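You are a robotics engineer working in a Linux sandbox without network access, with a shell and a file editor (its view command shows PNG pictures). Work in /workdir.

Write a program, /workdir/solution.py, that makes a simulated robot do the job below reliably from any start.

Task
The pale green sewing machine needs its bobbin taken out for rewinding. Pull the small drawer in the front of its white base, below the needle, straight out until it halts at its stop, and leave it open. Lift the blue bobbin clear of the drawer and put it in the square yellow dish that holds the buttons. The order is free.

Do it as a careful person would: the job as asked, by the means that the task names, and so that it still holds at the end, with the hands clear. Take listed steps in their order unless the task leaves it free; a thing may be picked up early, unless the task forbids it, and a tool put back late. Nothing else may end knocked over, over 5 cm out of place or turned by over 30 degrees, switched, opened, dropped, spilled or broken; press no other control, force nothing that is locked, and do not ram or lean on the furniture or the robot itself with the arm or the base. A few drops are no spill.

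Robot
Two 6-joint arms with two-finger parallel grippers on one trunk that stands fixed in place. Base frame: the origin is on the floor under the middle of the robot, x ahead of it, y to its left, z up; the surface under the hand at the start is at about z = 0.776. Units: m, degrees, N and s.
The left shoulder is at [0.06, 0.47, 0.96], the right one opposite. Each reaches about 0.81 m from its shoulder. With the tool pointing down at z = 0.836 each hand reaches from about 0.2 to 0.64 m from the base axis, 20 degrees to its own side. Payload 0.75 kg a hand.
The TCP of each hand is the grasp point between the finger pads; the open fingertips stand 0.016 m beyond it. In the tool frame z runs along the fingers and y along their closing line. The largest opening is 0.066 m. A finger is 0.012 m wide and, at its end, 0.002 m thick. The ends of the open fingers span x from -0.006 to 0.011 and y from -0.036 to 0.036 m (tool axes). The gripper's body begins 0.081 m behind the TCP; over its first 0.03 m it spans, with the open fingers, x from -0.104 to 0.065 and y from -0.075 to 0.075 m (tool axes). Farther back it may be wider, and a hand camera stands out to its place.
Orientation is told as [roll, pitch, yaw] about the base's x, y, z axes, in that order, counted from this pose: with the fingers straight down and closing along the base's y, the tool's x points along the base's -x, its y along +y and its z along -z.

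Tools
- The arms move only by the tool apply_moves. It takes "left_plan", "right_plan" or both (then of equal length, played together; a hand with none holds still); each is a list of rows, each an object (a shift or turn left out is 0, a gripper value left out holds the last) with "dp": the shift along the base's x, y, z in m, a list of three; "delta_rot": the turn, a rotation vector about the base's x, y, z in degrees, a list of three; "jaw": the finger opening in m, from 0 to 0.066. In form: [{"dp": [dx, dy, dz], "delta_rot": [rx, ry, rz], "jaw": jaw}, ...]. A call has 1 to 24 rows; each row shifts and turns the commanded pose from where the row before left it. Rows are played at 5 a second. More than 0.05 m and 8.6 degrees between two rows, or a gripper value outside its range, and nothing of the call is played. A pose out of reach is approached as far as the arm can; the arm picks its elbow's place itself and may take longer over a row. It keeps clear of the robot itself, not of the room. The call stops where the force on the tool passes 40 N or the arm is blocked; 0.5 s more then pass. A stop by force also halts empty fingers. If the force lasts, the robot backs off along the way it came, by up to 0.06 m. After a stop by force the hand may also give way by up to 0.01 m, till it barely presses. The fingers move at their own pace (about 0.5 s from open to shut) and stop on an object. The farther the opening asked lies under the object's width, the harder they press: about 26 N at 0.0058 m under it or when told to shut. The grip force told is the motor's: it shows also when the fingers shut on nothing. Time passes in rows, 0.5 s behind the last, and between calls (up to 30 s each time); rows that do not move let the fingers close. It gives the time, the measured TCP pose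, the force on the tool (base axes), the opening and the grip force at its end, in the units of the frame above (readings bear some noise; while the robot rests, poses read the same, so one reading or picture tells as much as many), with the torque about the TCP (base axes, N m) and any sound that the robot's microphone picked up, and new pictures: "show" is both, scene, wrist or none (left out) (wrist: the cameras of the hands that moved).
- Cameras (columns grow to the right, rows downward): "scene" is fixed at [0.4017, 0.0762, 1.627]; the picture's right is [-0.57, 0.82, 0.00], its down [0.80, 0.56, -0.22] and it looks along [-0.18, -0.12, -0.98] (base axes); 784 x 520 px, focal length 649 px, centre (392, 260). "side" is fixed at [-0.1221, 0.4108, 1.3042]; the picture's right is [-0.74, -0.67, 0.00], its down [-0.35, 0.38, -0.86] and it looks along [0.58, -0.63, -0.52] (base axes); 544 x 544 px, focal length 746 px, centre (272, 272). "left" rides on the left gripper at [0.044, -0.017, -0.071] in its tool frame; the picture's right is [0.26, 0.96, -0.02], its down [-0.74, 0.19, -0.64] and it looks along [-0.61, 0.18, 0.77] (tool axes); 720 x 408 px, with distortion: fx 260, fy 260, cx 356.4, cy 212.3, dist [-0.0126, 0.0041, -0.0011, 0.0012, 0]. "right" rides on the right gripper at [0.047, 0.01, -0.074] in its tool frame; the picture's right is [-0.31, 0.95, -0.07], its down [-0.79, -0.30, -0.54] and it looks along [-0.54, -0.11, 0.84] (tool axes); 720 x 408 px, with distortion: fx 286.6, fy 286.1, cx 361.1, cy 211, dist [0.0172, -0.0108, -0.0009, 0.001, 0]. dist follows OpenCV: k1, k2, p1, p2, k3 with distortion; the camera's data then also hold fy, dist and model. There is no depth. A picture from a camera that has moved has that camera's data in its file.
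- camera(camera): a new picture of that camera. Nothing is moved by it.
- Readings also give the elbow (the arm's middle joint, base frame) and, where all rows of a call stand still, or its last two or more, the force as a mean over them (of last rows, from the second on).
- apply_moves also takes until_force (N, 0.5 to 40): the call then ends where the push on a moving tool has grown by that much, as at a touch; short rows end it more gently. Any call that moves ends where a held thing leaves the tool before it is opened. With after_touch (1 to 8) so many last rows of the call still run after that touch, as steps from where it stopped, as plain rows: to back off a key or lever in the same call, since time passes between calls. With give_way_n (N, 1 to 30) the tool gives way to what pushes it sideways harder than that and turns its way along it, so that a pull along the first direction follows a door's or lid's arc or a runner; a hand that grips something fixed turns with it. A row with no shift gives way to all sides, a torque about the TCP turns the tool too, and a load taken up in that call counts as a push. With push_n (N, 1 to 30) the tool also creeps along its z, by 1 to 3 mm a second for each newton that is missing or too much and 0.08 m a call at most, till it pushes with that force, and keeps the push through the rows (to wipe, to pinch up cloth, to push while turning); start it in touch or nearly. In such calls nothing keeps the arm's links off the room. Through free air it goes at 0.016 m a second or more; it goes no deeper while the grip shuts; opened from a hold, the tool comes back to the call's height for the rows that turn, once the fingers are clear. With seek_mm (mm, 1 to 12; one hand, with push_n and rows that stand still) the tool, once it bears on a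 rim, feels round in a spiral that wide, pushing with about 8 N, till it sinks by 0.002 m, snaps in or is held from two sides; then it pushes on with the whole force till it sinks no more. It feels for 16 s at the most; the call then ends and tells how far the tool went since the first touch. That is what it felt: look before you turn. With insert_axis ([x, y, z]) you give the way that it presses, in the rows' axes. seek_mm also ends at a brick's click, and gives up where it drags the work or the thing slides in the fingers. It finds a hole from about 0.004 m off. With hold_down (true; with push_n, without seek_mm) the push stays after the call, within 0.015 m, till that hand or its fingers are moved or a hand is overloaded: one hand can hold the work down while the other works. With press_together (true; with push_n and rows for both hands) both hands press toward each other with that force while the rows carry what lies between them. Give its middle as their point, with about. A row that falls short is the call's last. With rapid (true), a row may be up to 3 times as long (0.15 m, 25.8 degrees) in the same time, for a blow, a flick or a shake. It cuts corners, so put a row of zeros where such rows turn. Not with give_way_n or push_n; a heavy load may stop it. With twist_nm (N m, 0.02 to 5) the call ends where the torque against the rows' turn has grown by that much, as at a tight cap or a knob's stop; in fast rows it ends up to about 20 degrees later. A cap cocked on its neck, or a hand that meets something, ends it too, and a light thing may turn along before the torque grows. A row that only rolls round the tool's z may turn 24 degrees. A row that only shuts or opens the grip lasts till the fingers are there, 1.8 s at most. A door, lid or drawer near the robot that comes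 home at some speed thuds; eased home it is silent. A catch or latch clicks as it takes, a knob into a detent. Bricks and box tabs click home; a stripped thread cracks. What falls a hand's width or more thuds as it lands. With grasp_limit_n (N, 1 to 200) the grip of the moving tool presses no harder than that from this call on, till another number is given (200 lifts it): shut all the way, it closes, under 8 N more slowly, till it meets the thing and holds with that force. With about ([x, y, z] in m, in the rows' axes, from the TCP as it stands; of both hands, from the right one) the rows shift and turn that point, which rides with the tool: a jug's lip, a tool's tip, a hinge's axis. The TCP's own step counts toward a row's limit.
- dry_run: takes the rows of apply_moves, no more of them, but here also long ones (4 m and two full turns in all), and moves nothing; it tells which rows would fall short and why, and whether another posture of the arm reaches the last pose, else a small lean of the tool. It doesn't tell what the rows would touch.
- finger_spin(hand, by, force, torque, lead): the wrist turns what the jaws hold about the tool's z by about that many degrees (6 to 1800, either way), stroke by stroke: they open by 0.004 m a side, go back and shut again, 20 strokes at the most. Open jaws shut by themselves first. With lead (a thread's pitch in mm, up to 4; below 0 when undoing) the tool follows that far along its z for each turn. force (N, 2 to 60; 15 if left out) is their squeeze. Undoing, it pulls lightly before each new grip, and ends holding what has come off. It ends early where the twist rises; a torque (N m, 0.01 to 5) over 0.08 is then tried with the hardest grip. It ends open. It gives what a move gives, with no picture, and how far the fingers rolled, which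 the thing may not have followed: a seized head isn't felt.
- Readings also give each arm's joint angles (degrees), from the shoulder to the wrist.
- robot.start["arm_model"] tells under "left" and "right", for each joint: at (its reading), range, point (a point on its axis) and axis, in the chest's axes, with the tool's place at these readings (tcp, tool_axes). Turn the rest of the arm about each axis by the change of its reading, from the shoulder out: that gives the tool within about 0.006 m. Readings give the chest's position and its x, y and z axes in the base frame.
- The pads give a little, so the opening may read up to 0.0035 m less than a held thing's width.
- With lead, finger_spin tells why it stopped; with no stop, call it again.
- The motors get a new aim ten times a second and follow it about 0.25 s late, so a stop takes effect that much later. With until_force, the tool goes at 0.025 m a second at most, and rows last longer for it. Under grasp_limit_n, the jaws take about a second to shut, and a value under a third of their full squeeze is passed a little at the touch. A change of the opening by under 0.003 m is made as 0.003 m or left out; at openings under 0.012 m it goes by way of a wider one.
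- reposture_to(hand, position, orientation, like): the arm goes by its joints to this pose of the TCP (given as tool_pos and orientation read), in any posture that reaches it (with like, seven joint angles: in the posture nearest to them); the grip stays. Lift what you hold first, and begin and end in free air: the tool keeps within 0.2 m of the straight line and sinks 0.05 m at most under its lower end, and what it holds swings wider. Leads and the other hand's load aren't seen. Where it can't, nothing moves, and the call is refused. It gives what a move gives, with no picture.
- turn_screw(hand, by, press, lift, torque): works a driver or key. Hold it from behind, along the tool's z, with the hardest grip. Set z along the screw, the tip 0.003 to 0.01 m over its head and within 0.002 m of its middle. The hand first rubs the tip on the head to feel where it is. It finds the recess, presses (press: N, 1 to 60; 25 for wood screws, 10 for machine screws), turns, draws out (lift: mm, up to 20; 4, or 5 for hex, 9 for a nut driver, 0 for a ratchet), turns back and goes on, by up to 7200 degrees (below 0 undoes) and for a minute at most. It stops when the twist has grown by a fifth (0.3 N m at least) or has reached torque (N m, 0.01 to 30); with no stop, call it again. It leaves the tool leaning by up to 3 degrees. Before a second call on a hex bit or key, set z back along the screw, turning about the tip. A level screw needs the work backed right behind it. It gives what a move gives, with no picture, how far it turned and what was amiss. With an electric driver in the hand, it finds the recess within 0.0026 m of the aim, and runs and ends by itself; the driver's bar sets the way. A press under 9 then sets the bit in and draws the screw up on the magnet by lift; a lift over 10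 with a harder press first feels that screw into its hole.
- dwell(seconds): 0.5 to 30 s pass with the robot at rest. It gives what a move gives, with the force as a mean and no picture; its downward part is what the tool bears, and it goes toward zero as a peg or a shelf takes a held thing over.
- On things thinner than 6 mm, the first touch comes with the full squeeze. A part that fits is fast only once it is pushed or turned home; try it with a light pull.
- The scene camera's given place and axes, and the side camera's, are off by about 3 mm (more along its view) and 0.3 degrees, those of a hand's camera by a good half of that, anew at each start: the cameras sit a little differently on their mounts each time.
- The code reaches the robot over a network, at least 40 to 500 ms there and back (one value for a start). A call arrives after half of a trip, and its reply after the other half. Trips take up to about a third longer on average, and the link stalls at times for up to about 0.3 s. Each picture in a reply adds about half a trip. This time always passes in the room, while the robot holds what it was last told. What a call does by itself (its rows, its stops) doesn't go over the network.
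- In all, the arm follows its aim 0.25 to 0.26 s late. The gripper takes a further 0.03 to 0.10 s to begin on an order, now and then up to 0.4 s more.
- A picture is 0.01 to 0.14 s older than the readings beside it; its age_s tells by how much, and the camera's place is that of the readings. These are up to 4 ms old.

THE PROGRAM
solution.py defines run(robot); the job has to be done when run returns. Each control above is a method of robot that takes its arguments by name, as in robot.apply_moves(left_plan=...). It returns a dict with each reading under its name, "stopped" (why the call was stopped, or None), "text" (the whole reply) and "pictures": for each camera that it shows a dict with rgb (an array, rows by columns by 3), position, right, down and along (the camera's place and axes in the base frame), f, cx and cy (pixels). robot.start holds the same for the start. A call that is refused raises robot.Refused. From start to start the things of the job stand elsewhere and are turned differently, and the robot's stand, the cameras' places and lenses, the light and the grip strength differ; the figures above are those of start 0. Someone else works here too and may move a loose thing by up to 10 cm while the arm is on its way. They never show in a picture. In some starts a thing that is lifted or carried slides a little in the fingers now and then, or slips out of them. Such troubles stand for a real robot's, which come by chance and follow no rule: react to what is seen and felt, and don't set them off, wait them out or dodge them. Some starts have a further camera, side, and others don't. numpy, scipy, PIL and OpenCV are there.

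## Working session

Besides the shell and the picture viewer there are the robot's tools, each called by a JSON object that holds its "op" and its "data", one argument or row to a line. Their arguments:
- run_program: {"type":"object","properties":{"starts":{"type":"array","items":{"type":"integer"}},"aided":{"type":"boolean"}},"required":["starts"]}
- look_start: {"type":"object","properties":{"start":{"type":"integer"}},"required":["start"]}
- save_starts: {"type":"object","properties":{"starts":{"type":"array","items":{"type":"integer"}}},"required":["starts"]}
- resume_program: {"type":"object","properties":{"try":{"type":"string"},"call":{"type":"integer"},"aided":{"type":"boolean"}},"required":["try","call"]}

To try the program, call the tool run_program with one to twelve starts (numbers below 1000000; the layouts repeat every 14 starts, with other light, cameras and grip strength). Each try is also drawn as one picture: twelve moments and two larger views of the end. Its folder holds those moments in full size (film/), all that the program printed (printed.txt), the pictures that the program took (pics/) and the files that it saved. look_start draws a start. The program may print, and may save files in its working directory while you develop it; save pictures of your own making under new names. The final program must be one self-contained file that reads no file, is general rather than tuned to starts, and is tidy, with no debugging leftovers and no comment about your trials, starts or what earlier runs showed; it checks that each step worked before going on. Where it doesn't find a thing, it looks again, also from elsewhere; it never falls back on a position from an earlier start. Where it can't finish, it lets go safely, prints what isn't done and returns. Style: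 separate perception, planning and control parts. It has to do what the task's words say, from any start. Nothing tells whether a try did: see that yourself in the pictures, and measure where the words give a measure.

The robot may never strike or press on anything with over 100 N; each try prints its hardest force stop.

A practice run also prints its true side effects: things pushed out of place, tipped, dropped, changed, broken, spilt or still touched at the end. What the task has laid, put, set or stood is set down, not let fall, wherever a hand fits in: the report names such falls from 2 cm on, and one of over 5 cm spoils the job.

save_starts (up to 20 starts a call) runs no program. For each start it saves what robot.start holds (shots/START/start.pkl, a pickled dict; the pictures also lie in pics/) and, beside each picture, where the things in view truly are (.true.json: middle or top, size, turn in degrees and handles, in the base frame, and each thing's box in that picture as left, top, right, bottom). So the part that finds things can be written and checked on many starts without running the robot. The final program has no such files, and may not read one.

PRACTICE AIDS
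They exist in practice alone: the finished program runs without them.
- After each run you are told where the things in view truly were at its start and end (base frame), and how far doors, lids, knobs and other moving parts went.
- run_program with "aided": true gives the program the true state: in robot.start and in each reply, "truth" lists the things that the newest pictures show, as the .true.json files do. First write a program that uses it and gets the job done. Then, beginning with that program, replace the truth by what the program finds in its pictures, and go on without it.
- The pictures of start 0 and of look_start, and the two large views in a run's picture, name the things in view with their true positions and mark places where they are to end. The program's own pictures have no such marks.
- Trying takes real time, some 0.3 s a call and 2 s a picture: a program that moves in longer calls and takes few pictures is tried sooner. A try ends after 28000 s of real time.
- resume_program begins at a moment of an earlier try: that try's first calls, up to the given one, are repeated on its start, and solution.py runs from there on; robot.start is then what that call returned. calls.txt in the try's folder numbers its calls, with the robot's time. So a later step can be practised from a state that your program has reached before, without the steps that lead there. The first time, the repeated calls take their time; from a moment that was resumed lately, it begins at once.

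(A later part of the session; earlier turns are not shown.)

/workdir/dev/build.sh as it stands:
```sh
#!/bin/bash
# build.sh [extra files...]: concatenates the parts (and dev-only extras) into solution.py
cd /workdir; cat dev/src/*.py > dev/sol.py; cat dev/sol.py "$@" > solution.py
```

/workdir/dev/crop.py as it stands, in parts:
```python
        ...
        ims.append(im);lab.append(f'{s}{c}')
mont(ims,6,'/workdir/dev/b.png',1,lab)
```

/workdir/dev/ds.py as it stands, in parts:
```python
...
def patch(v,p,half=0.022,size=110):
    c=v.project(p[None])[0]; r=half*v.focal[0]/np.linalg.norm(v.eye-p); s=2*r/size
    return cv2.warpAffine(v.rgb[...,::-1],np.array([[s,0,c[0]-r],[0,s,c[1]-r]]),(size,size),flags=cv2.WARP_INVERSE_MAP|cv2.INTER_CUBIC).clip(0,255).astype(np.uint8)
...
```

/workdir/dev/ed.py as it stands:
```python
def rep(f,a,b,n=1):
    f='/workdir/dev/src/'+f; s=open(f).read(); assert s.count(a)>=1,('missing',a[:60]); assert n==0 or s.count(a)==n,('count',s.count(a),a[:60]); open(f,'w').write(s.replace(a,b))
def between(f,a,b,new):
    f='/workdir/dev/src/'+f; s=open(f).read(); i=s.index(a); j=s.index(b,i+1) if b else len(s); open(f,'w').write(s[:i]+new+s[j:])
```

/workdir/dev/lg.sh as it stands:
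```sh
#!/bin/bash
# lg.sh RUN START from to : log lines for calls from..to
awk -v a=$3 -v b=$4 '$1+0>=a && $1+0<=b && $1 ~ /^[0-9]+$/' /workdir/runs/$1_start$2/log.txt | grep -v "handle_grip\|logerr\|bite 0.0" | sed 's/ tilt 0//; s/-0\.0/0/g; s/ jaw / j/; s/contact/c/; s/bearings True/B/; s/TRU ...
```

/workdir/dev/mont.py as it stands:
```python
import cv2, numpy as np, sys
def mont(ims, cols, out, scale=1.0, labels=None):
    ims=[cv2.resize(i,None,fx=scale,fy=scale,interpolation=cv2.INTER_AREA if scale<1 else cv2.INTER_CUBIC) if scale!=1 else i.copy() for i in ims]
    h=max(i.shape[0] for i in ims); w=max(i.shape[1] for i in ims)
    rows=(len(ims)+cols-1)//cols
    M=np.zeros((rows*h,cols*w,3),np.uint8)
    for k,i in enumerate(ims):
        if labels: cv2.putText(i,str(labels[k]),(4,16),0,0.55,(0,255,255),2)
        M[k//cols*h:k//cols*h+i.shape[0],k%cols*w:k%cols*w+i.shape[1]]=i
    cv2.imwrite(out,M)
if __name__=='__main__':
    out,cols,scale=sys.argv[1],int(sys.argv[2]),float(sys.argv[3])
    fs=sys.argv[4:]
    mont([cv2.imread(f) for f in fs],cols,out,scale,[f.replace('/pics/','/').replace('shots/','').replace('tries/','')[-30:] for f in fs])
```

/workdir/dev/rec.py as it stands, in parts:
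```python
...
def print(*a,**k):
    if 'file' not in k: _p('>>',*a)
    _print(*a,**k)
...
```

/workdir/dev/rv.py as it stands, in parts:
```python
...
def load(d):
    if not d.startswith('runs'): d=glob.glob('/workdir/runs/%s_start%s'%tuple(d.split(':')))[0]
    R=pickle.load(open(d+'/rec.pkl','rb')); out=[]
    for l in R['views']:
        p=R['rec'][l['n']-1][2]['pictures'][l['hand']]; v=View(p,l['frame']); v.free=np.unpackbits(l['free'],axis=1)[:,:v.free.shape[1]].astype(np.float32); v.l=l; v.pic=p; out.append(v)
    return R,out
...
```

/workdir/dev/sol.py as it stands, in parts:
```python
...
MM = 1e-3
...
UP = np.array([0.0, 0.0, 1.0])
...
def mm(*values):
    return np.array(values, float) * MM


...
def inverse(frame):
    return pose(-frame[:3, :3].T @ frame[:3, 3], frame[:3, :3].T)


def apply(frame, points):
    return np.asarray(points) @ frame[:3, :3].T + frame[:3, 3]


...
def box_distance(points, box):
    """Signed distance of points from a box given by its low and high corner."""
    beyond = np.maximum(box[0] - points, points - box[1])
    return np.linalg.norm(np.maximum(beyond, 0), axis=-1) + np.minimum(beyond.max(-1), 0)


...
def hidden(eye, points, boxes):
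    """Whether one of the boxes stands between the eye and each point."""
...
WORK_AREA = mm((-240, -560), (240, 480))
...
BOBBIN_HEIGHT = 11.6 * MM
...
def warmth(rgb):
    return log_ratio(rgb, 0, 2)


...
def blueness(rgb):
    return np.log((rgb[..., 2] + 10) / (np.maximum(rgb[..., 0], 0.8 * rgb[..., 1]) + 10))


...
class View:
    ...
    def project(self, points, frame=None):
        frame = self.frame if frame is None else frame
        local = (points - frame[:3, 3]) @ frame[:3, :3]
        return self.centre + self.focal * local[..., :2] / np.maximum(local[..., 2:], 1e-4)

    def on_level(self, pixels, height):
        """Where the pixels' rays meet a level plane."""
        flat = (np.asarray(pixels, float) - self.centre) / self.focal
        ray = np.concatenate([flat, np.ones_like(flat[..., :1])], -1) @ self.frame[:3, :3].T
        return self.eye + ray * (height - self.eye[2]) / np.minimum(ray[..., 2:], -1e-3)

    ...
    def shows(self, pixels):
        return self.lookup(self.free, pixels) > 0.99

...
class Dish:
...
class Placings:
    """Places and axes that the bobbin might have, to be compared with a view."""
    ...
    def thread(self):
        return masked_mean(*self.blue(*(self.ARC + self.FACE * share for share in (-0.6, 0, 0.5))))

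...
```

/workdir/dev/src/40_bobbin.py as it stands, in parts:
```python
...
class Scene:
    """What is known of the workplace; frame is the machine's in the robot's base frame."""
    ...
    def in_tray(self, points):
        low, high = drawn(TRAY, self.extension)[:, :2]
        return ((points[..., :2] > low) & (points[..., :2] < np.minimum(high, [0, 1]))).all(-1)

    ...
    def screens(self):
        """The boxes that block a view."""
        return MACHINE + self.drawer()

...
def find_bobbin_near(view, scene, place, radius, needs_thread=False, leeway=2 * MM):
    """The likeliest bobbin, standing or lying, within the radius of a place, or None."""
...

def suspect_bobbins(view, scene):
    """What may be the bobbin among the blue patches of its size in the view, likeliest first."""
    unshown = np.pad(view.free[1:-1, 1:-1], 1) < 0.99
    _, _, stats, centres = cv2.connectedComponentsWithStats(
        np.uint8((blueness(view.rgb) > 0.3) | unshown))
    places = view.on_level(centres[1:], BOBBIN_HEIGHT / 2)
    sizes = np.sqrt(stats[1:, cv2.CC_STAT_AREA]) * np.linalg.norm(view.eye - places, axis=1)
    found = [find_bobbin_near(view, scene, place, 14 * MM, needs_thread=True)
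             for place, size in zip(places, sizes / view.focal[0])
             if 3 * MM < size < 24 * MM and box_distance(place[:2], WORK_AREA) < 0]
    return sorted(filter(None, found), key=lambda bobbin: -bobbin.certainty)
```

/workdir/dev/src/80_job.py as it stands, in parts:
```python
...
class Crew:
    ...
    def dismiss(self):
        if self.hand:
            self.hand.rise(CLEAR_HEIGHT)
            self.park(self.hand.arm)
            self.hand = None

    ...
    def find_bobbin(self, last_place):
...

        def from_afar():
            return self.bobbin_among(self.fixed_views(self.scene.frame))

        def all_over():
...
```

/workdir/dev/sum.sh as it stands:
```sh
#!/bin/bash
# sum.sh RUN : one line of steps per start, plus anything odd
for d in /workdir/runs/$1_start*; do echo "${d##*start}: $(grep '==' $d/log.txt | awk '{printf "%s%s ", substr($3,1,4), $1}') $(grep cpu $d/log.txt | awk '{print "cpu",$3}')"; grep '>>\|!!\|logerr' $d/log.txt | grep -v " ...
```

{"op": "run_program", "data": {
  "starts": [8,9,12],
  "aided": true
}}

```text
start 8: the program ran to its end; ended at 315 s after 134 calls; force stops 0; side effects: under bobbin tipped; picture: runs/021_start8/film.png
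truly, at the start (base frame, m): sewing machine bobbin drawer middle [0.507, 0.084, 0.792], slid to 0.0 (shut 0.0, open 0.055); fitted bobbin middle [0.528, 0.093, 0.793], turned 126.0 degrees; button saucer top [0.43, -0.138, 0.776], turned -176.0 degrees; sewing machine start button middle [0.543, -0.159, 0.872], slid to -0.0 (shut 0.0, open 0.003); sewing machine power switch middle [0.54, -0.215, 0.869], turned to -0.0 degrees (shut 0.0, open 36.0); sewing button middle [0.408, -0.163, 0.778], turned -176.0 degrees; sewing button middle [0.404, -0.114, 0.778], turned -176.0 degrees; button saucer middle [0.43, -0.138, 0.782], turned -176.0 degrees; sewing button middle [0.456, -0.162, 0.778], turned -176.0 degrees; sewing button middle [0.454, -0.113, 0.778], turned -176.0 degrees; sewing machine bobbin winder middle [0.614, -0.169, 1.049], slid to 0.0 (shut 0.0, open 0.02); sewing machine hand wheel middle [0.613, -0.253, 0.982], turned to 0.0 degrees (shut 0.0, open 360.0); sewing machine middle [0.592, -0.035, 0.914], turned -86.0 degrees; thread spool middle [0.46, -0.356, 0.793], turned 94.0 degrees; sewing machine needle bar middle [0.578, 0.088, 0.889], slid to -0.0 (shut 0.0, open 0.012); sewing machine presser foot middle [0.596, 0.132, 0.889], slid to 0.0 (shut 0.0, open 0.012)
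truly, at the end (base frame, m): sewing machine bobbin drawer middle [0.452, 0.08, 0.792], slid to 0.055 (shut 0.0, open 0.055); fitted bobbin middle [0.432, -0.135, 0.782], turned 130.0 degrees; button saucer top [0.43, -0.137, 0.776], turned -176.0 degrees; thread spool middle [0.46, -0.356, 0.793], turned 94.0 degrees; denim patch middle [0.458, 0.318, 0.774], its own corners [[0.54, 0.26, 0.775], [0.514, 0.396, 0.774], [0.379, 0.374, 0.774], [0.404, 0.24, 0.775]], 100% lying open; empty bobbin middle [0.484, -0.414, 0.778], turned 94.0 degrees; handkerchief middle [0.474, 0.53, 0.773], its own corners [[0.573, 0.426, 0.774], [0.579, 0.624, 0.773], [0.38, 0.63, 0.774], [0.375, 0.433, 0.775]], 100% lying open; sewing machine hand wheel middle [0.613, -0.253, 0.982], turned to 0.0 degrees (shut 0.0, open 360.0); sewing machine power switch middle [0.54, -0.215, 0.869], turned to -0.0 degrees (shut 0.0, open 36.0); sewing machine presser foot middle [0.596, 0.132, 0.889], slid to 0.0 (shut 0.0, open 0.012); sewing button middle [0.408, -0.162, 0.778], turned -176.0 degrees; sewing machine start button middle [0.543, -0.159, 0.872], slid to -0.0 (shut 0.0, open 0.003); water distiller start button middle [0.515, -0.778, 0.875], slid to -0.0 (shut 0.0, open 0.003); sewing button middle [0.456, -0.161, 0.778], turned -176.0 degrees; sewing machine bobbin winder middle [0.614, -0.169, 1.049], slid to 0.0 (shut 0.0, open 0.02); button saucer middle [0.43, -0.137, 0.782], turned -176.0 degrees
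truly, parts that move: sewing machine bobbin drawer slides from 0 (shut) to 55 (open) mm: 0 at the start, 0 to 55 on the way, 55 at the end; sewing machine start button slides from 0 (shut) to 3 (open) mm: -0 at the start, -0 to -0 on the way, -0 at the end; sewing machine power switch turns from 0 (shut) to 36 (open) degrees: -0 at the start, -0 to -0 on the way, -0 at the end; sewing machine bobbin winder slides from 0 (shut) to 20 (open) mm: 0 at the start, 0 to 0 on the way, 0 at the end; sewing machine hand wheel turns from 0 (shut) to 360 (open) degrees: 0 at the start, 0 to 0 on the way, 0 at the end; sewing machine needle bar slides from 0 (shut) to 12 (open) mm: -0 at the start, -0 to -0 on the way, -0 at the end; sewing machine presser foot slides from 0 (shut) to 12 (open) mm: 0 at the start, 0 to 0 on the way, 0 at the end; water distiller start button slides from 0 (shut) to 3 (open) mm: -0 at the start, -0 to -0 on the way, -0 at the end
Setback: the drawer is short of its stop
Setback: test drop
Done: the drawer is open to its stop and the bobbin lies in the dish.

start 9: the program ran to its end; ended at 871 s after 289 calls; force stops 0; side effects: none; picture: runs/021_start9/film.png
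truly, at the start (base frame, m): sewing machine bobbin drawer middle [0.484, 0.081, 0.792], slid to 0.0 (shut 0.0, open 0.055); fitted bobbin middle [0.486, 0.08, 0.793], turned -83.0 degrees; button saucer top [0.38, -0.114, 0.776], turned -105.0 degrees; sewing machine presser foot middle [0.572, 0.131, 0.889], slid to 0.0 (shut 0.0, open 0.012); sewing machine start button middle [0.524, -0.161, 0.873], slid to -0.0 (shut 0.0, open 0.003); sewing button middle [0.347, -0.131, 0.778], turned -105.0 degrees; sewing machine bobbin winder middle [0.595, -0.17, 1.05], slid to 0.0 (shut 0.0, open 0.02); button saucer middle [0.38, -0.114, 0.782], turned -105.0 degrees; sewing button middle [0.363, -0.081, 0.778], turned -105.0 degrees; sewing button middle [0.397, -0.145, 0.778], turned -105.0 degrees; sewing machine power switch middle [0.521, -0.217, 0.869], turned to -0.0 degrees (shut 0.0, open 36.0); denim patch middle [0.43, 0.314, 0.774], its own corners [[0.513, 0.258, 0.775], [0.485, 0.393, 0.774], [0.35, 0.369, 0.774], [0.378, 0.235, 0.775]], 100% lying open; sewing button middle [0.413, -0.096, 0.778], turned -105.0 degrees; sewing machine middle [0.571, -0.036, 0.915], turned -85.0 degrees; sewing machine hand wheel middle [0.596, -0.254, 0.983], turned to 0.0 degrees (shut 0.0, open 360.0); thread spool middle [0.444, -0.359, 0.787], turned 95.0 degrees
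truly, at the end (base frame, m): sewing machine bobbin drawer middle [0.429, 0.076, 0.792], slid to 0.055 (shut 0.0, open 0.055); fitted bobbin middle [0.383, -0.111, 0.782], turned -87.0 degrees; button saucer top [0.381, -0.112, 0.776], turned -105.0 degrees; denim patch middle [0.43, 0.314, 0.774], its own corners [[0.513, 0.258, 0.775], [0.485, 0.393, 0.774], [0.35, 0.369, 0.774], [0.378, 0.235, 0.775]], 100% lying open; thread spool middle [0.444, -0.359, 0.787], turned 95.0 degrees; empty bobbin middle [0.47, -0.417, 0.778], turned 95.0 degrees; handkerchief middle [0.442, 0.527, 0.773], its own corners [[0.544, 0.425, 0.775], [0.545, 0.622, 0.773], [0.347, 0.625, 0.775], [0.345, 0.428, 0.775]], 100% lying open; sewing machine hand wheel middle [0.596, -0.254, 0.983], turned to 0.0 degrees (shut 0.0, open 360.0); sewing machine power switch middle [0.521, -0.217, 0.869], turned to -0.0 degrees (shut 0.0, open 36.0); sewing machine presser foot middle [0.572, 0.131, 0.889], slid to 0.0 (shut 0.0, open 0.012); sewing machine start button middle [0.524, -0.161, 0.873], slid to -0.0 (shut 0.0, open 0.003); sewing machine bobbin winder middle [0.595, -0.17, 1.05], slid to 0.0 (shut 0.0, open 0.02); sewing machine needle bar middle [0.555, 0.087, 0.89], slid to -0.0 (shut 0.0, open 0.012); sewing button middle [0.398, -0.144, 0.778], turned -105.0 degrees; sewing button middle [0.348, -0.13, 0.778], turned -105.0 degrees; water distiller start button middle [0.508, -0.78, 0.876], slid to -0.0 (shut 0.0, open 0.003)
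truly, parts that move: sewing machine bobbin drawer slides from 0 (shut) to 55 (open) mm: 0 at the start, 0 to 55 on the way, 55 at the end; sewing machine presser foot slides from 0 (shut) to 12 (open) mm: 0 at the start, 0 to 0 on the way, 0 at the end; sewing machine start button slides from 0 (shut) to 3 (open) mm: -0 at the start, -0 to -0 on the way, -0 at the end; sewing machine bobbin winder slides from 0 (shut) to 20 (open) mm: 0 at the start, 0 to 0 on the way, 0 at the end; sewing machine power switch turns from 0 (shut) to 36 (open) degrees: -0 at the start, -0 to -0 on the way, -0 at the end; sewing machine hand wheel turns from 0 (shut) to 360 (open) degrees: 0 at the start, 0 to 0 on the way, 0 at the end; sewing machine needle bar slides from 0 (shut) to 12 (open) mm: -0 at the start, -0 to -0 on the way, -0 at the end; purple buttons drawer slides from 0 (shut) to 115 (open) mm: 0 at the start, 0 to 0 on the way, 0 at the end
Setback: test drop
Setback: the bobbin was lost from sight
Setback: the bobbin was not found
Setback: the bobbin was not found
Done: the drawer is open to its stop and the bobbin lies in the dish.

start 12: the program ran to its end; ended at 296 s after 137 calls; force stops 0; side effects: none; picture: runs/021_start12/film.png
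truly, at the start (base frame, m): sewing machine bobbin drawer middle [0.512, -0.062, 0.798], slid to 0.0 (shut 0.0, open 0.055); button saucer top [0.409, -0.21, 0.781], turned 159.0 degrees; sewing machine bobbin winder middle [0.614, -0.317, 1.055], slid to 0.0 (shut 0.0, open 0.02); sewing machine hand wheel middle [0.612, -0.401, 0.988], turned to 0.0 degrees (shut 0.0, open 360.0); sewing machine power switch middle [0.539, -0.361, 0.874], turned to -0.0 degrees (shut 0.0, open 36.0); sewing machine start button middle [0.544, -0.306, 0.878], slid to -0.0 (shut 0.0, open 0.003); denim patch middle [0.467, 0.173, 0.779], its own corners [[0.548, 0.113, 0.781], [0.525, 0.249, 0.78], [0.389, 0.23, 0.78], [0.412, 0.095, 0.78]], 100% lying open; sewing machine middle [0.595, -0.183, 0.92], turned -87.0 degrees; sewing button middle [0.423, -0.244, 0.783], turned 159.0 degrees; sewing button middle [0.377, -0.224, 0.783], turned 159.0 degrees; sewing machine presser foot middle [0.602, -0.016, 0.895], slid to 0.0 (shut 0.0, open 0.012); button saucer middle [0.409, -0.21, 0.787], turned 159.0 degrees; sewing machine needle bar middle [0.584, -0.059, 0.895], slid to -0.0 (shut 0.0, open 0.012); sewing button middle [0.442, -0.197, 0.783], turned 159.0 degrees; sewing button middle [0.395, -0.176, 0.783], turned 159.0 degrees; thread spool middle [0.457, -0.501, 0.791], turned 67.0 degrees
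truly, at the end (base frame, m): sewing machine bobbin drawer middle [0.458, -0.065, 0.798], slid to 0.055 (shut 0.0, open 0.055); fitted bobbin middle [0.407, -0.21, 0.787], turned -52.0 degrees; button saucer top [0.41, -0.209, 0.781], turned 160.0 degrees; thread spool middle [0.457, -0.501, 0.791], turned 67.0 degrees; denim patch middle [0.467, 0.173, 0.779], its own corners [[0.548, 0.113, 0.781], [0.525, 0.249, 0.78], [0.389, 0.23, 0.78], [0.412, 0.095, 0.78]], 100% lying open; empty bobbin middle [0.48, -0.56, 0.784], turned 93.0 degrees; handkerchief middle [0.487, 0.384, 0.778], its own corners [[0.585, 0.279, 0.78], [0.594, 0.476, 0.779], [0.396, 0.486, 0.78], [0.387, 0.289, 0.78]], 100% lying open; sewing machine power switch middle [0.539, -0.361, 0.874], turned to -0.0 degrees (shut 0.0, open 36.0); sewing machine start button middle [0.544, -0.306, 0.878], slid to -0.0 (shut 0.0, open 0.003); sewing machine presser foot middle [0.602, -0.016, 0.895], slid to 0.0 (shut 0.0, open 0.012); sewing machine bobbin winder middle [0.614, -0.317, 1.055], slid to 0.0 (shut 0.0, open 0.02); sewing machine needle bar middle [0.584, -0.059, 0.895], slid to -0.0 (shut 0.0, open 0.012)
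truly, parts that move: sewing machine bobbin drawer slides from 0 (shut) to 55 (open) mm: 0 at the start, 0 to 55 on the way, 55 at the end; sewing machine bobbin winder slides from 0 (shut) to 20 (open) mm: 0 at the start, 0 to 0 on the way, 0 at the end; sewing machine hand wheel turns from 0 (shut) to 360 (open) degrees: 0 at the start, 0 to 0 on the way, 0 at the end; sewing machine power switch turns from 0 (shut) to 36 (open) degrees: -0 at the start, -0 to -0 on the way, -0 at the end; sewing machine start button slides from 0 (shut) to 3 (open) mm: -0 at the start, -0 to -0 on the way, -0 at the end; sewing machine presser foot slides from 0 (shut) to 12 (open) mm: 0 at the start, 0 to 0 on the way, 0 at the end; sewing machine needle bar slides from 0 (shut) to 12 (open) mm: -0 at the start, -0 to -0 on the way, -0 at the end; water distiller start button slides from 0 (shut) to 3 (open) mm: -0 at the start, -0 to -0 on the way, -0 at the end
Setback: test drop
Setback: the drawer has slid back from its stop
Done: the drawer is open to its stop and the bobbin lies in the dish.
```

```bash
cd /workdir/dev && ./sum.sh 021 12; ./lg.sh 021 9 55 135 | grep -v "dish\|picture" | cut -c1-110 | head -120
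```

```text
12: surv0 open8 fetc31 deli56 fetc63 deli94 fetc107 fini109 open115 fini132  cpu 44
 59 >> Setback: test drop
111 >> Setback: the drawer has slid back from its stop
8: surv0 open8 open32 fetc48 deli66 fetc73 deli111 fetc124 fini126  cpu 48
 28 >> Setback: the drawer is short of its stop
 69 >> Setback: test drop
9: surv0 open8 fetc29 deli56 fetc63 fetc81 fetc139 fetc197 deli269 fetc282 fini284  cpu 153
 59 >> Setback: test drop
 77 >> Setback: the bobbin was lost from sight
120 !! TEXT ['right hand out of reach, approached as far as the arm can: row 5 (row 5: joint 6 at its end (1 is at the shoulder); short by 0.008 m and 0.0 degrees)']
136 >> Setback: the bobbin was not found
178 !! TEXT ['right hand out of reach, approached as far as the arm can: row 6 (row 6: joint 6 at its end (1 is at the shoulder); short by 0.016 m and 0.0 degrees)']
194 >> Setback: the bobbin was not found
 55 go l (-34.6 -2.3 36.5) h0 p20 r-0 miss (-1.4 0.8 -2.1) j18.6 c
 56 go l (-34.6 -2.3 47.3) h0 p20 r-0 miss (-1.6 0.3 -1.9) j18.6 
 56 == deliver_bobbin
 57 go l (-17.0 -37.0 45.4) h-0 p20 r-0 miss (-2.4 0.4 -1.9) j18.6 
 58 open_by (0.008,) -> 26.6 0.1 (-19.5 -36.6 43.4)
 59 shut () -> 0.0 22.7 (-19.5 -36.6 43.4)
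 59 >> Setback: test drop
 60 creep (-20.3 -37.5 44.7)
 61 open_by (0.007,) -> 6.0 0.1 (-18.9 -37.1 44.9)
 62 go l (-18.9 -37.1 71.9) h0 p19 r-0 miss (-1.1 -0.3 -1.5) j6.0 c
 63 == fetch_bobbin
 64 go l (-63.1 -46.1 76.9) h21 p6 r-11 miss (0.2 -0.5 0.6) j66.0 
 65 go l (-55.6 -55.5 86.8) h45 p-10 r-15 miss (0.3 -0.4 0.2) j66.0 
 66 B q 0.95 ext 55.0 T 55.0 jump (-2.1 -1.2 -0.3) (-0.3 0.2 -0.8)
 66 bobbin (-28.5 -41.4 5.8) up c0.94 T (-28.7 -41.0 5.0)
 66 bobbin_grip L h180 p-10 r0 j30.0 merit -27.7
 66 bobbin_grip R h-98 p-20 r12 j26.2 merit -16.3
 67 urge (-121.5 0.0 132.2) -> (-171.3 -50.6 222.1) (6.4 -10.4 -2.8)
 70 go r (-121.3 -32.2 111.4) h0 p-10 r30 miss (-0.3 -0.2 0) j66.0 
 71 B q 0.96 ext 54.5 T 55.0 jump (4.1 0.6 6.6) (2.7 2.6 -2.6)
 71 bobbin_grip R h-98 p-20 r12 j26.2 merit -16.4
 73 go r (-43.5 -41.4 80.4) h-98 p-20 r12 miss (-0.8 -0.1 -0.9) j26.0 
 74 go r (-28.5 -41.4 55.4) h-98 p-20 r12 miss (2.0 1.3 -1.0) j26.0 
 75 bobbin None T (-94.1 -90.6 5.0)
 76 go r (-28.5 -41.4 34.4) h-98 p-20 r12 miss (-0.7 -0.3 0.5) j26.0 
 77 bobbin None T (-94.1 -90.6 5.0)
 77 >> Setback: the bobbin was lost from sight
 78 creep (-29.7 -42.2 34.3)
 79 open_by (0.007,) -> 33.0 0.0 (-29.6 -42.3 34.3)
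 80 go r (-29.6 -42.3 75.5) h-97 p-20 r12 miss (-1.3 -0.9 -3.0) j33.0 c
 81 == fetch_bobbin
 82 go r (-42.6 -56.9 80.5) h-96 p-36 r2 miss (-0.8 0.4 -1.5) j66.0 
 83 go r (-23.6 -69.8 93.0) h-105 p-50 r0 miss (-0.5 -0.9 -2.1) j66.0 
 84 B q 0.81 ext 54.7 T 55.0 jump (1.0 0.7 1.0) (0.9 -0.1 -0.7)
 84 bobbin None T (-94.1 -90.6 5.0)
 85 go r (-48.1 -70.1 161.8) h-106 p-51 r-0 miss (-0.5 0.0 -1.9) j66.0 
 89 go r (-81.3 -45.6 163.2) h-150 p-50 r15 miss (-1.2 1.0 -1.0) j66.0 
 90 go r (-56.3 -45.6 93.2) h-150 p-50 r15 miss (-0.7 -1.0 -1.4) j66.0 
 91 B q 0.99 ext 54.8 T 55.0 jump (0.9 1.7 3.3) (-0.5 -0.1 -0.3)
 91 bobbin None T (-94.1 -90.6 5.0)
 92 suspects [] T (-94.1 -90.6 5.0)
 94 bobbin None T (-94.1 -90.6 5.0)
 94 suspects [] T (-94.1 -90.6 5.0)
 94 suspects [] T (-94.1 -90.6 5.0)
 96 go r (-66.4 -184.4 61.3) h-165 p-0 r0 miss (-0.1 0.3 1.1) j66.0 
 97 bearings False q 0.35 ext 54.8 T 55.0 jump (0.0 0.0 0.0) (0.0 0.0 0.0)
 97 bobbin None T (-94.1 -90.6 5.0)
 98 go r (-85.4 -211.8 61.3) h135 p-0 r0 miss (2.5 -0.8 1.2) j66.0 
 99 bearings False q 0.00 ext 54.8 T 55.0 jump (0.0 0.0 0.0) (0.0 0.0 0.0)
 99 bobbin None T (-94.1 -90.6 5.0)
101 go r (-121.0 -214.8 61.3) h75 p-0 r0 miss (-0.5 0.4 -0.8) j66.0 
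102 bearings False q 0.50 ext 54.8 T 55.0 jump (0.0 0.0 0.0) (0.0 0.0 0.0)
102 bobbin None T (-94.1 -90.6 5.0)
104 go r (-31.1 -22.6 82.0) h180 p-40 r-15 miss (0.0 -1.3 -0.6) j66.0 
105 B q 0.88 ext 55.4 T 55.0 jump (-0.8 0.7 0.8) (-0.3 0.1 0.2)
105 bobbin None T (-94.1 -90.6 5.0)
106 go r (-45.5 11.9 81.9) h-135 p-40 r30 miss (0.4 -0.6 0.4) j66.0 
107 B q 1.00 ext 54.9 T 55.0 jump (0.4 0.1 -0.4) (0.5 0.3 0.3)
107 bobbin None T (-94.1 -90.6 5.0)
108 go r (-20.7 -22.6 82.2) h180 p-30 r-15 miss (-0.4 -0.7 -1.7) j66.0 
109 B q 0.84 ext 54.3 T 55.0 jump (0.4 -1.6 -1.8) (0.6 0.0 0.1)
109 bobbin None T (-94.1 -90.6 5.0)
110 go r (-29.9 -182.1 120.2) h150 p-0 r-15 miss (0.9 0.2 0.2) j66.0 
111 bearings False q 0.30 ext 54.3 T 55.0 jump (0.0 0.0 0.0) (0.0 0.0 0.0)
111 bobbin None T (-94.1 -90.6 5.0)
111 suspects [] T (-94.1 -90.6 5.0)
112 go r (-64.0 7.7 119.3) h165 p-20 r-30 miss (1.3 0.6 0.2) j66.0 
113 B q 0.92 ext 54.5 T 55.0 jump (-1.8 -0.4 -0.2) (-0.3 0.1 0.3)
113 suspects [] T (-94.1 -90.6 5.0)
116 go r (-67.4 -114.9 119.3) h-6 p14 r27 miss (-0.4 -0.4 -1.0) j66.0 
118 go r (-40.3 -337.6 119.3) h180 p-20 r-30 miss (-0.7 -0.2 -0.8) j66.0 
119 bearings False q 0.03 ext 54.5 T 55.0 jump (0.0 0.0 0.0) (0.0 0.0 0.0)
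119 bobbin None T (-94.1 -90.6 5.0)
119 suspects [] T (-94.1 -90.6 5.0)
120 !! TEXT ['right hand out of reach, approached as far as the arm can: row 5 (row 5: joint 6 at its end (1 i
120 urge (-156.6 0.0 104.3) -> (-100.7 -334.6 165.8) (13.7 5.6 -2.6)
123 go l (-124.2 -9.1 113.9) h-0 p-10 r0 miss (0 0.2 0.1) j66.0 
124 B q 1.00 ext 54.9 T 55.0 jump (0 0.2 0.2) (0.1 0.2 -0.2)
125 go l (-10.0 175.4 109.5) h-0 p10 r0 miss (0.7 -1.1 0.6) j66.0 
126 bearings False q 0.00 ext 54.9 T 55.0 jump (0.0 0.0 0.0) (0.0 0.0 0.0)
126 suspects [] T (-94.1 -90.6 5.0)
127 go l (-170.0 235.4 109.5) h-0 p10 r0 miss (0.3 0.6 0.8) j66.0 
128 bearings False q 0.00 ext 54.9 T 55.0 jump (0.0 0.0 0.0) (0.0 0.0 0.0)
128 bobbin None T (-94.1 -90.6 5.0)
128 suspects [] T (-94.1 -90.6 5.0)
129 urge (0.0 0.0 105.6) -> (-171.0 236.2 212.7) (1.2 -1.4 -8.2)
132 go r (-120.2 -19.7 115.7) h-30 p-20 r30 miss (-0.7 -1.1 -1.1) j66.0 
133 B q 0.97 ext 55.1 T 55.0 jump (0.3 -0.4 -2.2) (-1.0 -0.3 -0.2)
135 go r (-164.6 -383.0 116.2) h-15 p10 r15 miss (-1.3 -2.4 -1.6) j66.0 
```

```bash
cd /workdir/dev && python rv.py 0.72 021:9,84,91,92,93,94,97,111,113,119 && ./lg.sh 021 9 197 262 | grep  "suspects\|bobbin (" | cut -c1-110 | head -40
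```

```text
208 suspects [] T (-94.1 -90.6 5.0)
210 suspects [] T (-94.1 -90.6 5.0)
210 suspects [] T (-94.1 -90.6 5.0)
235 bobbin (-93.8 -89.3 5.8) up c0.97 T (-94.1 -90.6 5.0)
235 suspects ['(-93.8 -89.3 5.8) up c0.97'] T (-94.1 -90.6 5.0)
237 bobbin (-93.5 -90.2 5.8) up c0.84 T (-94.1 -90.6 5.0)
239 bobbin (-94.3 -89.4 5.8) up c0.89 T (-94.1 -90.6 5.0)
244 bobbin (-94.5 -89.6 5.8) up c0.80 T (-94.1 -90.6 5.0)
247 bobbin (-94.6 -90.1 5.8) up c0.84 T (-94.1 -90.6 5.0)
257 bobbin (-94.0 -89.7 5.8) up c0.91 T (-94.1 -90.6 5.0)
```

View /workdir/dev/a.png

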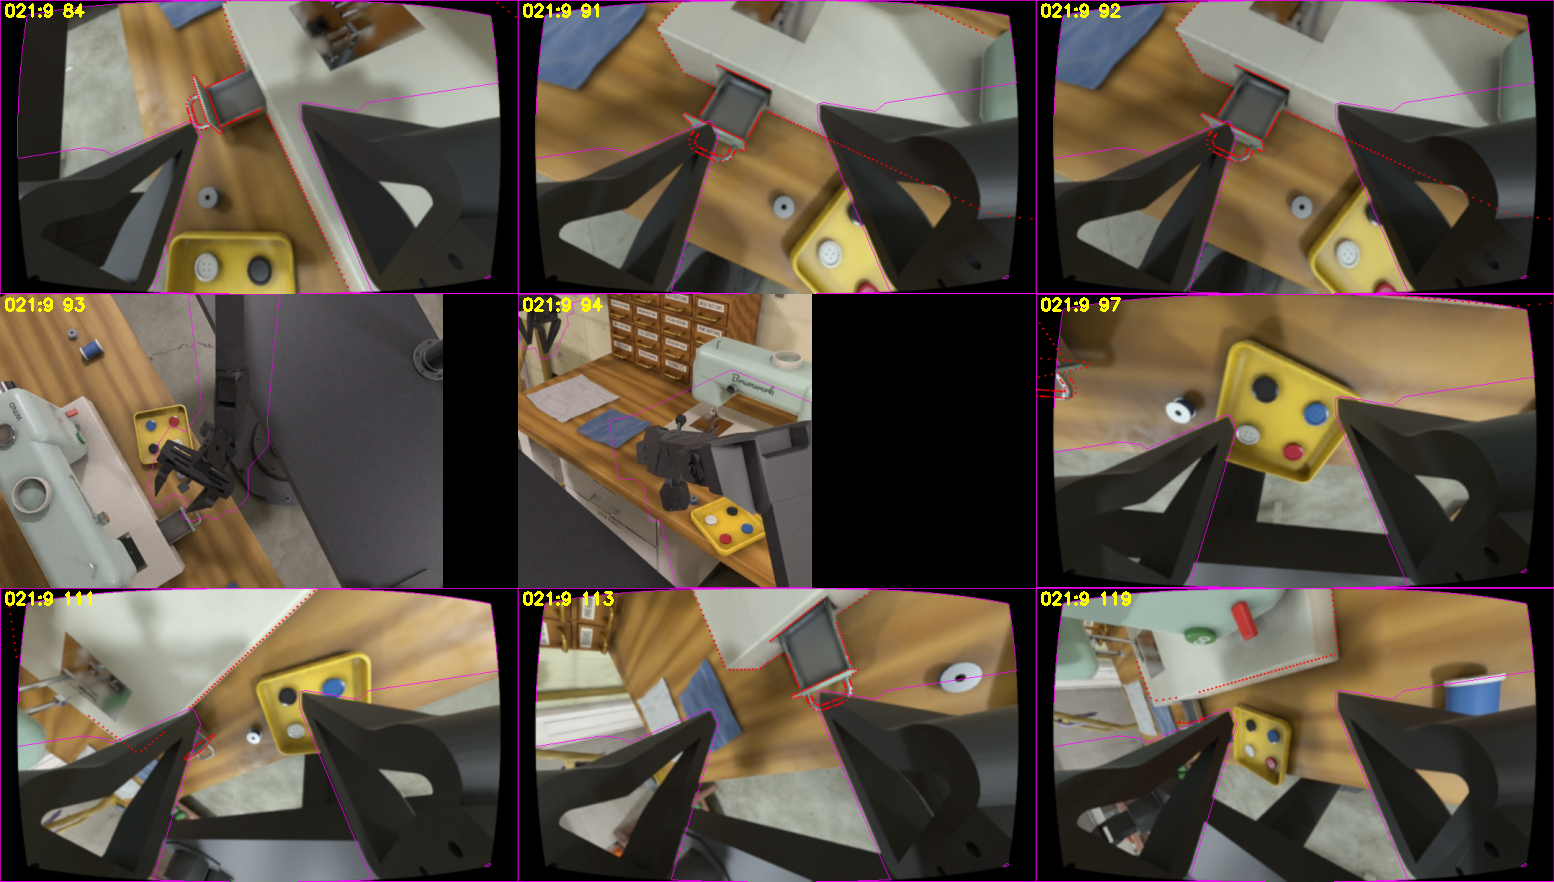

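```bash
cd /workdir/dev && cat t_blue.py mk_blue.py; grep -n "def warmth" -A6 src/10_view.py; grep -n "def blueness" -A6 src/10_view.py
```

```text
from ds import *
R=[]
for v,S,o in blues():
    b=find_bobbin_near(v,S,o['p'],.012,True)
    if b: R.append((b.upright,b.certainty,patch(v,b.middle,.018,60),o['name']))
R.sort(key=lambda r:(r[0],-r[1])); print(len(R))
mont([r[2] for r in R],20,'/workdir/dev/a.png',1,['%s%.2f'%('LS'[int(r[0])],r[1]) for r in R])
"""crops round all blue patches (and the true bobbin outside the tray) -> dev/blue.pkl"""
import sys,glob,pickle; sys.path.insert(0,'/workdir/dev')
from rv import *
out=[]
for d in sorted(glob.glob('/workdir/runs/0[1-9]*_start*/rec.pkl')):
    d=d[9:-8]
    try: R,V=load(d)
    except Exception: continue
    seen=[]
    for v in V:
        l=v.l
        if l['hand'][0] not in 'lr' or not l['dish'] or l['jaw']<.022: continue
        if any(np.abs(v.eye-e).max()<.012 for e in seen): continue
        seen.append(v.eye)
        _,_,st,ce=cv2.connectedComponentsWithStats(np.uint8((blueness(v.rgb)>.3)&(v.free>.99)))
        P=v.on_level(ce[1:],.008); D=np.linalg.norm(v.eye-P,axis=1); sz=np.sqrt(st[1:,4])*D/v.focal[0]
        k=(sz>.004)&(sz<.03)&(D<.27)&(box_distance(P[:,:2],mm((-62,-30),(10,30)))>0)&(box_distance(P[:,:2],WORK_AREA)<0)
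        if not k.any(): continue
        dish=find_dish(v,Dish(*l['dish'])) or Dish(*l['dish'])
        for c,p,dist in zip(ce[1:][k],P[k],D[k]):
            r=int(.05*v.focal[0]/dist*1.4); x0,y0=max(int(c[0])-r,0),max(int(c[1])-r,0); sl=np.s_[y0:int(c[1])+r,x0:int(c[0])+r]
            out.append(dict(name='%s:%s %d'%(d[6:8],d.split('start')[1],l['n']),rgb=np.float16(v.rgb[sl]),free=v.free[sl]>.99,centre=v.centre-[x0,y0],focal=v.focal,frame=v.frame,p=p,e=l['e'],dish=(dish.frame,dish.side)))
pickle.dump(out,open('/workdir/dev/blue.pkl','wb')); print(len(out))
19:def warmth(rgb):
20-    return log_ratio(rgb, 0, 2)
21-
22-
23-def greyness(rgb):
24-    return -np.maximum(warmth(rgb), 0)
25-
40:def blueness(rgb):
41-    return np.log((rgb[..., 2] + 10) / (np.maximum(rgb[..., 0], 0.8 * rgb[..., 1]) + 10))
42-
43-
44-def ramp(value, low, high):
45-    return np.clip((value - low) / (high - low), 0, 1)
46-
```

```bash
cd /workdir/dev && cat > tmp.py <<'E'
from ed import *
between('40_bobbin.py','def suspect_bobbins',None,'''def patches(view, mask):
    """The places in the work area where the mask has a whole patch no larger than the bobbin."""
    unshown = np.pad(view.free[1:-1, 1:-1], 1) < 0.99
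    _, _, stats, centres = cv2.connectedComponentsWithStats(np.uint8(mask | unshown))
    places = view.on_level(centres[1:], BOBBIN_HEIGHT / 2)
    sizes = (np.sqrt(stats[1:, cv2.CC_STAT_AREA]) * np.linalg.norm(view.eye - places, axis=1)
             / view.focal[0])
    return [(place, size) for place, size in zip(places, sizes)
            if size < 26 * MM and box_distance(place[:2], WORK_AREA) < 0]


def suspect_bobbins(view, scene):
    """What may be the bobbin among the blue and the grey patches in the view, likeliest first."""
    found = [find_bobbin_near(view, scene, place, 14 * MM, needs_thread=True)
             for place, size in patches(view, blueness(view.rgb) > 0.3) if size > 3 * MM]
    found += [find_bobbin_near(view, scene, place, 14 * MM)
              for place, size in patches(view, warmth(view.rgb) < 0.3) if size > 10 * MM]
    return sorted(filter(None, found), key=lambda bobbin: -bobbin.certainty)
''')
rep('80_job.py','''        def from_afar():
''','''        def from_afar():
            self.dismiss()
''')
E
python tmp.py && ./build.sh && cat > t_sus.py <<'E'
from rv import *; from ds import patch
import time
T=[];F=[];M=[]
for d in sorted(glob.glob('/workdir/runs/0[12]*_start*/rec.pkl')):
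    d=d[9:-8]
    if len(sys.argv)>1 and d[5:8] not in sys.argv[1:]: continue
    try: R,V=load(d); iM=inverse(R['M'])
    except Exception as e: continue
    seen=[]
    for v in V:
        l=v.l
        if not l['dish'] or l.get('jaw',1)<.05: continue
        if any(np.abs(v.eye-e).max()<.012 for e in seen) and l['hand'][0]!='s': continue
        seen.append(v.eye)
        tr={t['name']:t for t in R['rec'][l['n']-1][2].get('truth') or [] if 'centre' in t}
        fresh='fitted bobbin' in tr
        t=l['truth'].get('fitted bobbin'); p=apply(iM,t['centre']) if t else np.ones(3)
        S=Scene(R['M'],l['e'],Dish(*l['dish']))
        ss=suspect_bobbins(v,S); hit=False
        for b in ss:
            ok=np.linalg.norm(b.middle-p)<.03; hit|=ok
            if not ok: F.append((b.certainty,patch(v,b.middle,.02,70),'%s%.0f'%('LS'[int(b.upright)],b.certainty*100)))
        if fresh and not S.in_tray(p) and p[2]<.015 and v.shows(v.project(p[None]))[0] and not hidden(v.eye,p[None],S.screens())[0]:
            (T if hit else M).append((patch(v,p,.03,70),'%s'%l['n']))
    del R,V
print(len(T),len(M),len(F))
F.sort(key=lambda r:-r[0])
mont([r[1] for r in F][:160],20,'/workdir/dev/a.png',1,[r[2] for r in F][:160]); mont([r[0] for r in M][:100],20,'/workdir/dev/b.png',1,[r[1] for r in M][:100])
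E
time python t_sus.py 016 017 018 019 020 021
```

```text
0 0 0Traceback (most recent call last):
  File "/workdir/dev/t_sus.py", line 28, in <module>
    mont([r[1] for r in F][:160],20,'/workdir/dev/a.png',1,[r[2] for r in F][:160]); mont([r[0] for r in M][:100],20,'/workdir/dev/b.png',1,[r[1] for r in M][:100])
    ~~~~^^^^^^^^^^^^^^^^^^^^^^^^^^^^^^^^^^^^^^^^^^^^^^^^^^^^^^^^^^^^^^^^^^^^^^^^^^^
  File "/workdir/dev/mont.py", line 4, in mont
    h=max(i.shape[0] for i in ims); w=max(i.shape[1] for i in ims)
ValueError: max() iterable argument is empty

real	0m0.419s
user	0m0.526s
sys	0m0.039s
```

```bash
cd /workdir/dev && sed -i 's#^import time#import time,os; os.chdir("/workdir")#' t_sus.py && time python t_sus.py 016 017 018 019 020 021
```

```text
81 30 29
real	2m23.850s
user	2m20.131s
sys	0m3.898s
```

View /workdir/dev/a.png

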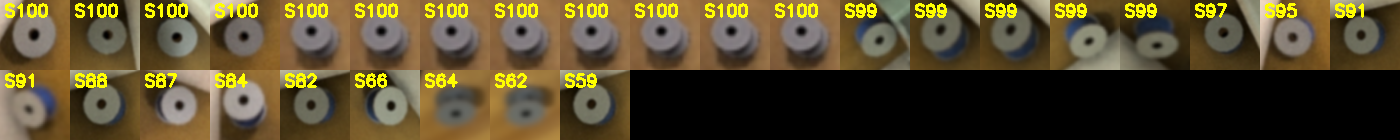

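View /workdir/dev/b.png

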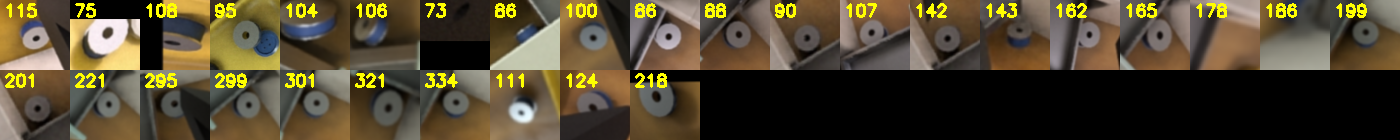

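```bash
cd /workdir/dev && cat > t_grey.py <<'E'
from rv import *; from ds import patch
import os; os.chdir('/workdir')
O=[]
for d in sorted(glob.glob('/workdir/runs/0[12]*_start*/rec.pkl')):
    d=d[9:-8]
    try: R,V=load(d); iM=inverse(R['M'])
    except Exception as e: continue
    for v in V:
        l=v.l
        if l['hand'][0] not in 'lr': continue
        p=mm(-40,-495,6) if not d.endswith('start12') else mm(-38,-497,6)
        if not(v.shows(v.project(p[None]))[0] and np.linalg.norm(v.eye-p)<.3): continue
        S=Scene(R['M'],l['e'],None)
        b=find_bobbin_near(v,S,p,.035,False); b2=find_bobbin_near(v,S,p,.035,True)
        q=b.middle if b else p
        th=Placings(v,S,q[None],UP[None]).thread()[0]
        O.append((patch(v,q,.03,100),'%s %s t%.2f'%(b and '%.0f'%(b.certainty*100),b2 and '%.0f'%(b2.certainty*100) or '-',th)))
    del R,V
print(len(O)); mont([o[0] for o in O][:70],14,'/workdir/dev/a.png',1,[o[1] for o in O][:70])
E
python t_grey.py
```

```text
47
```

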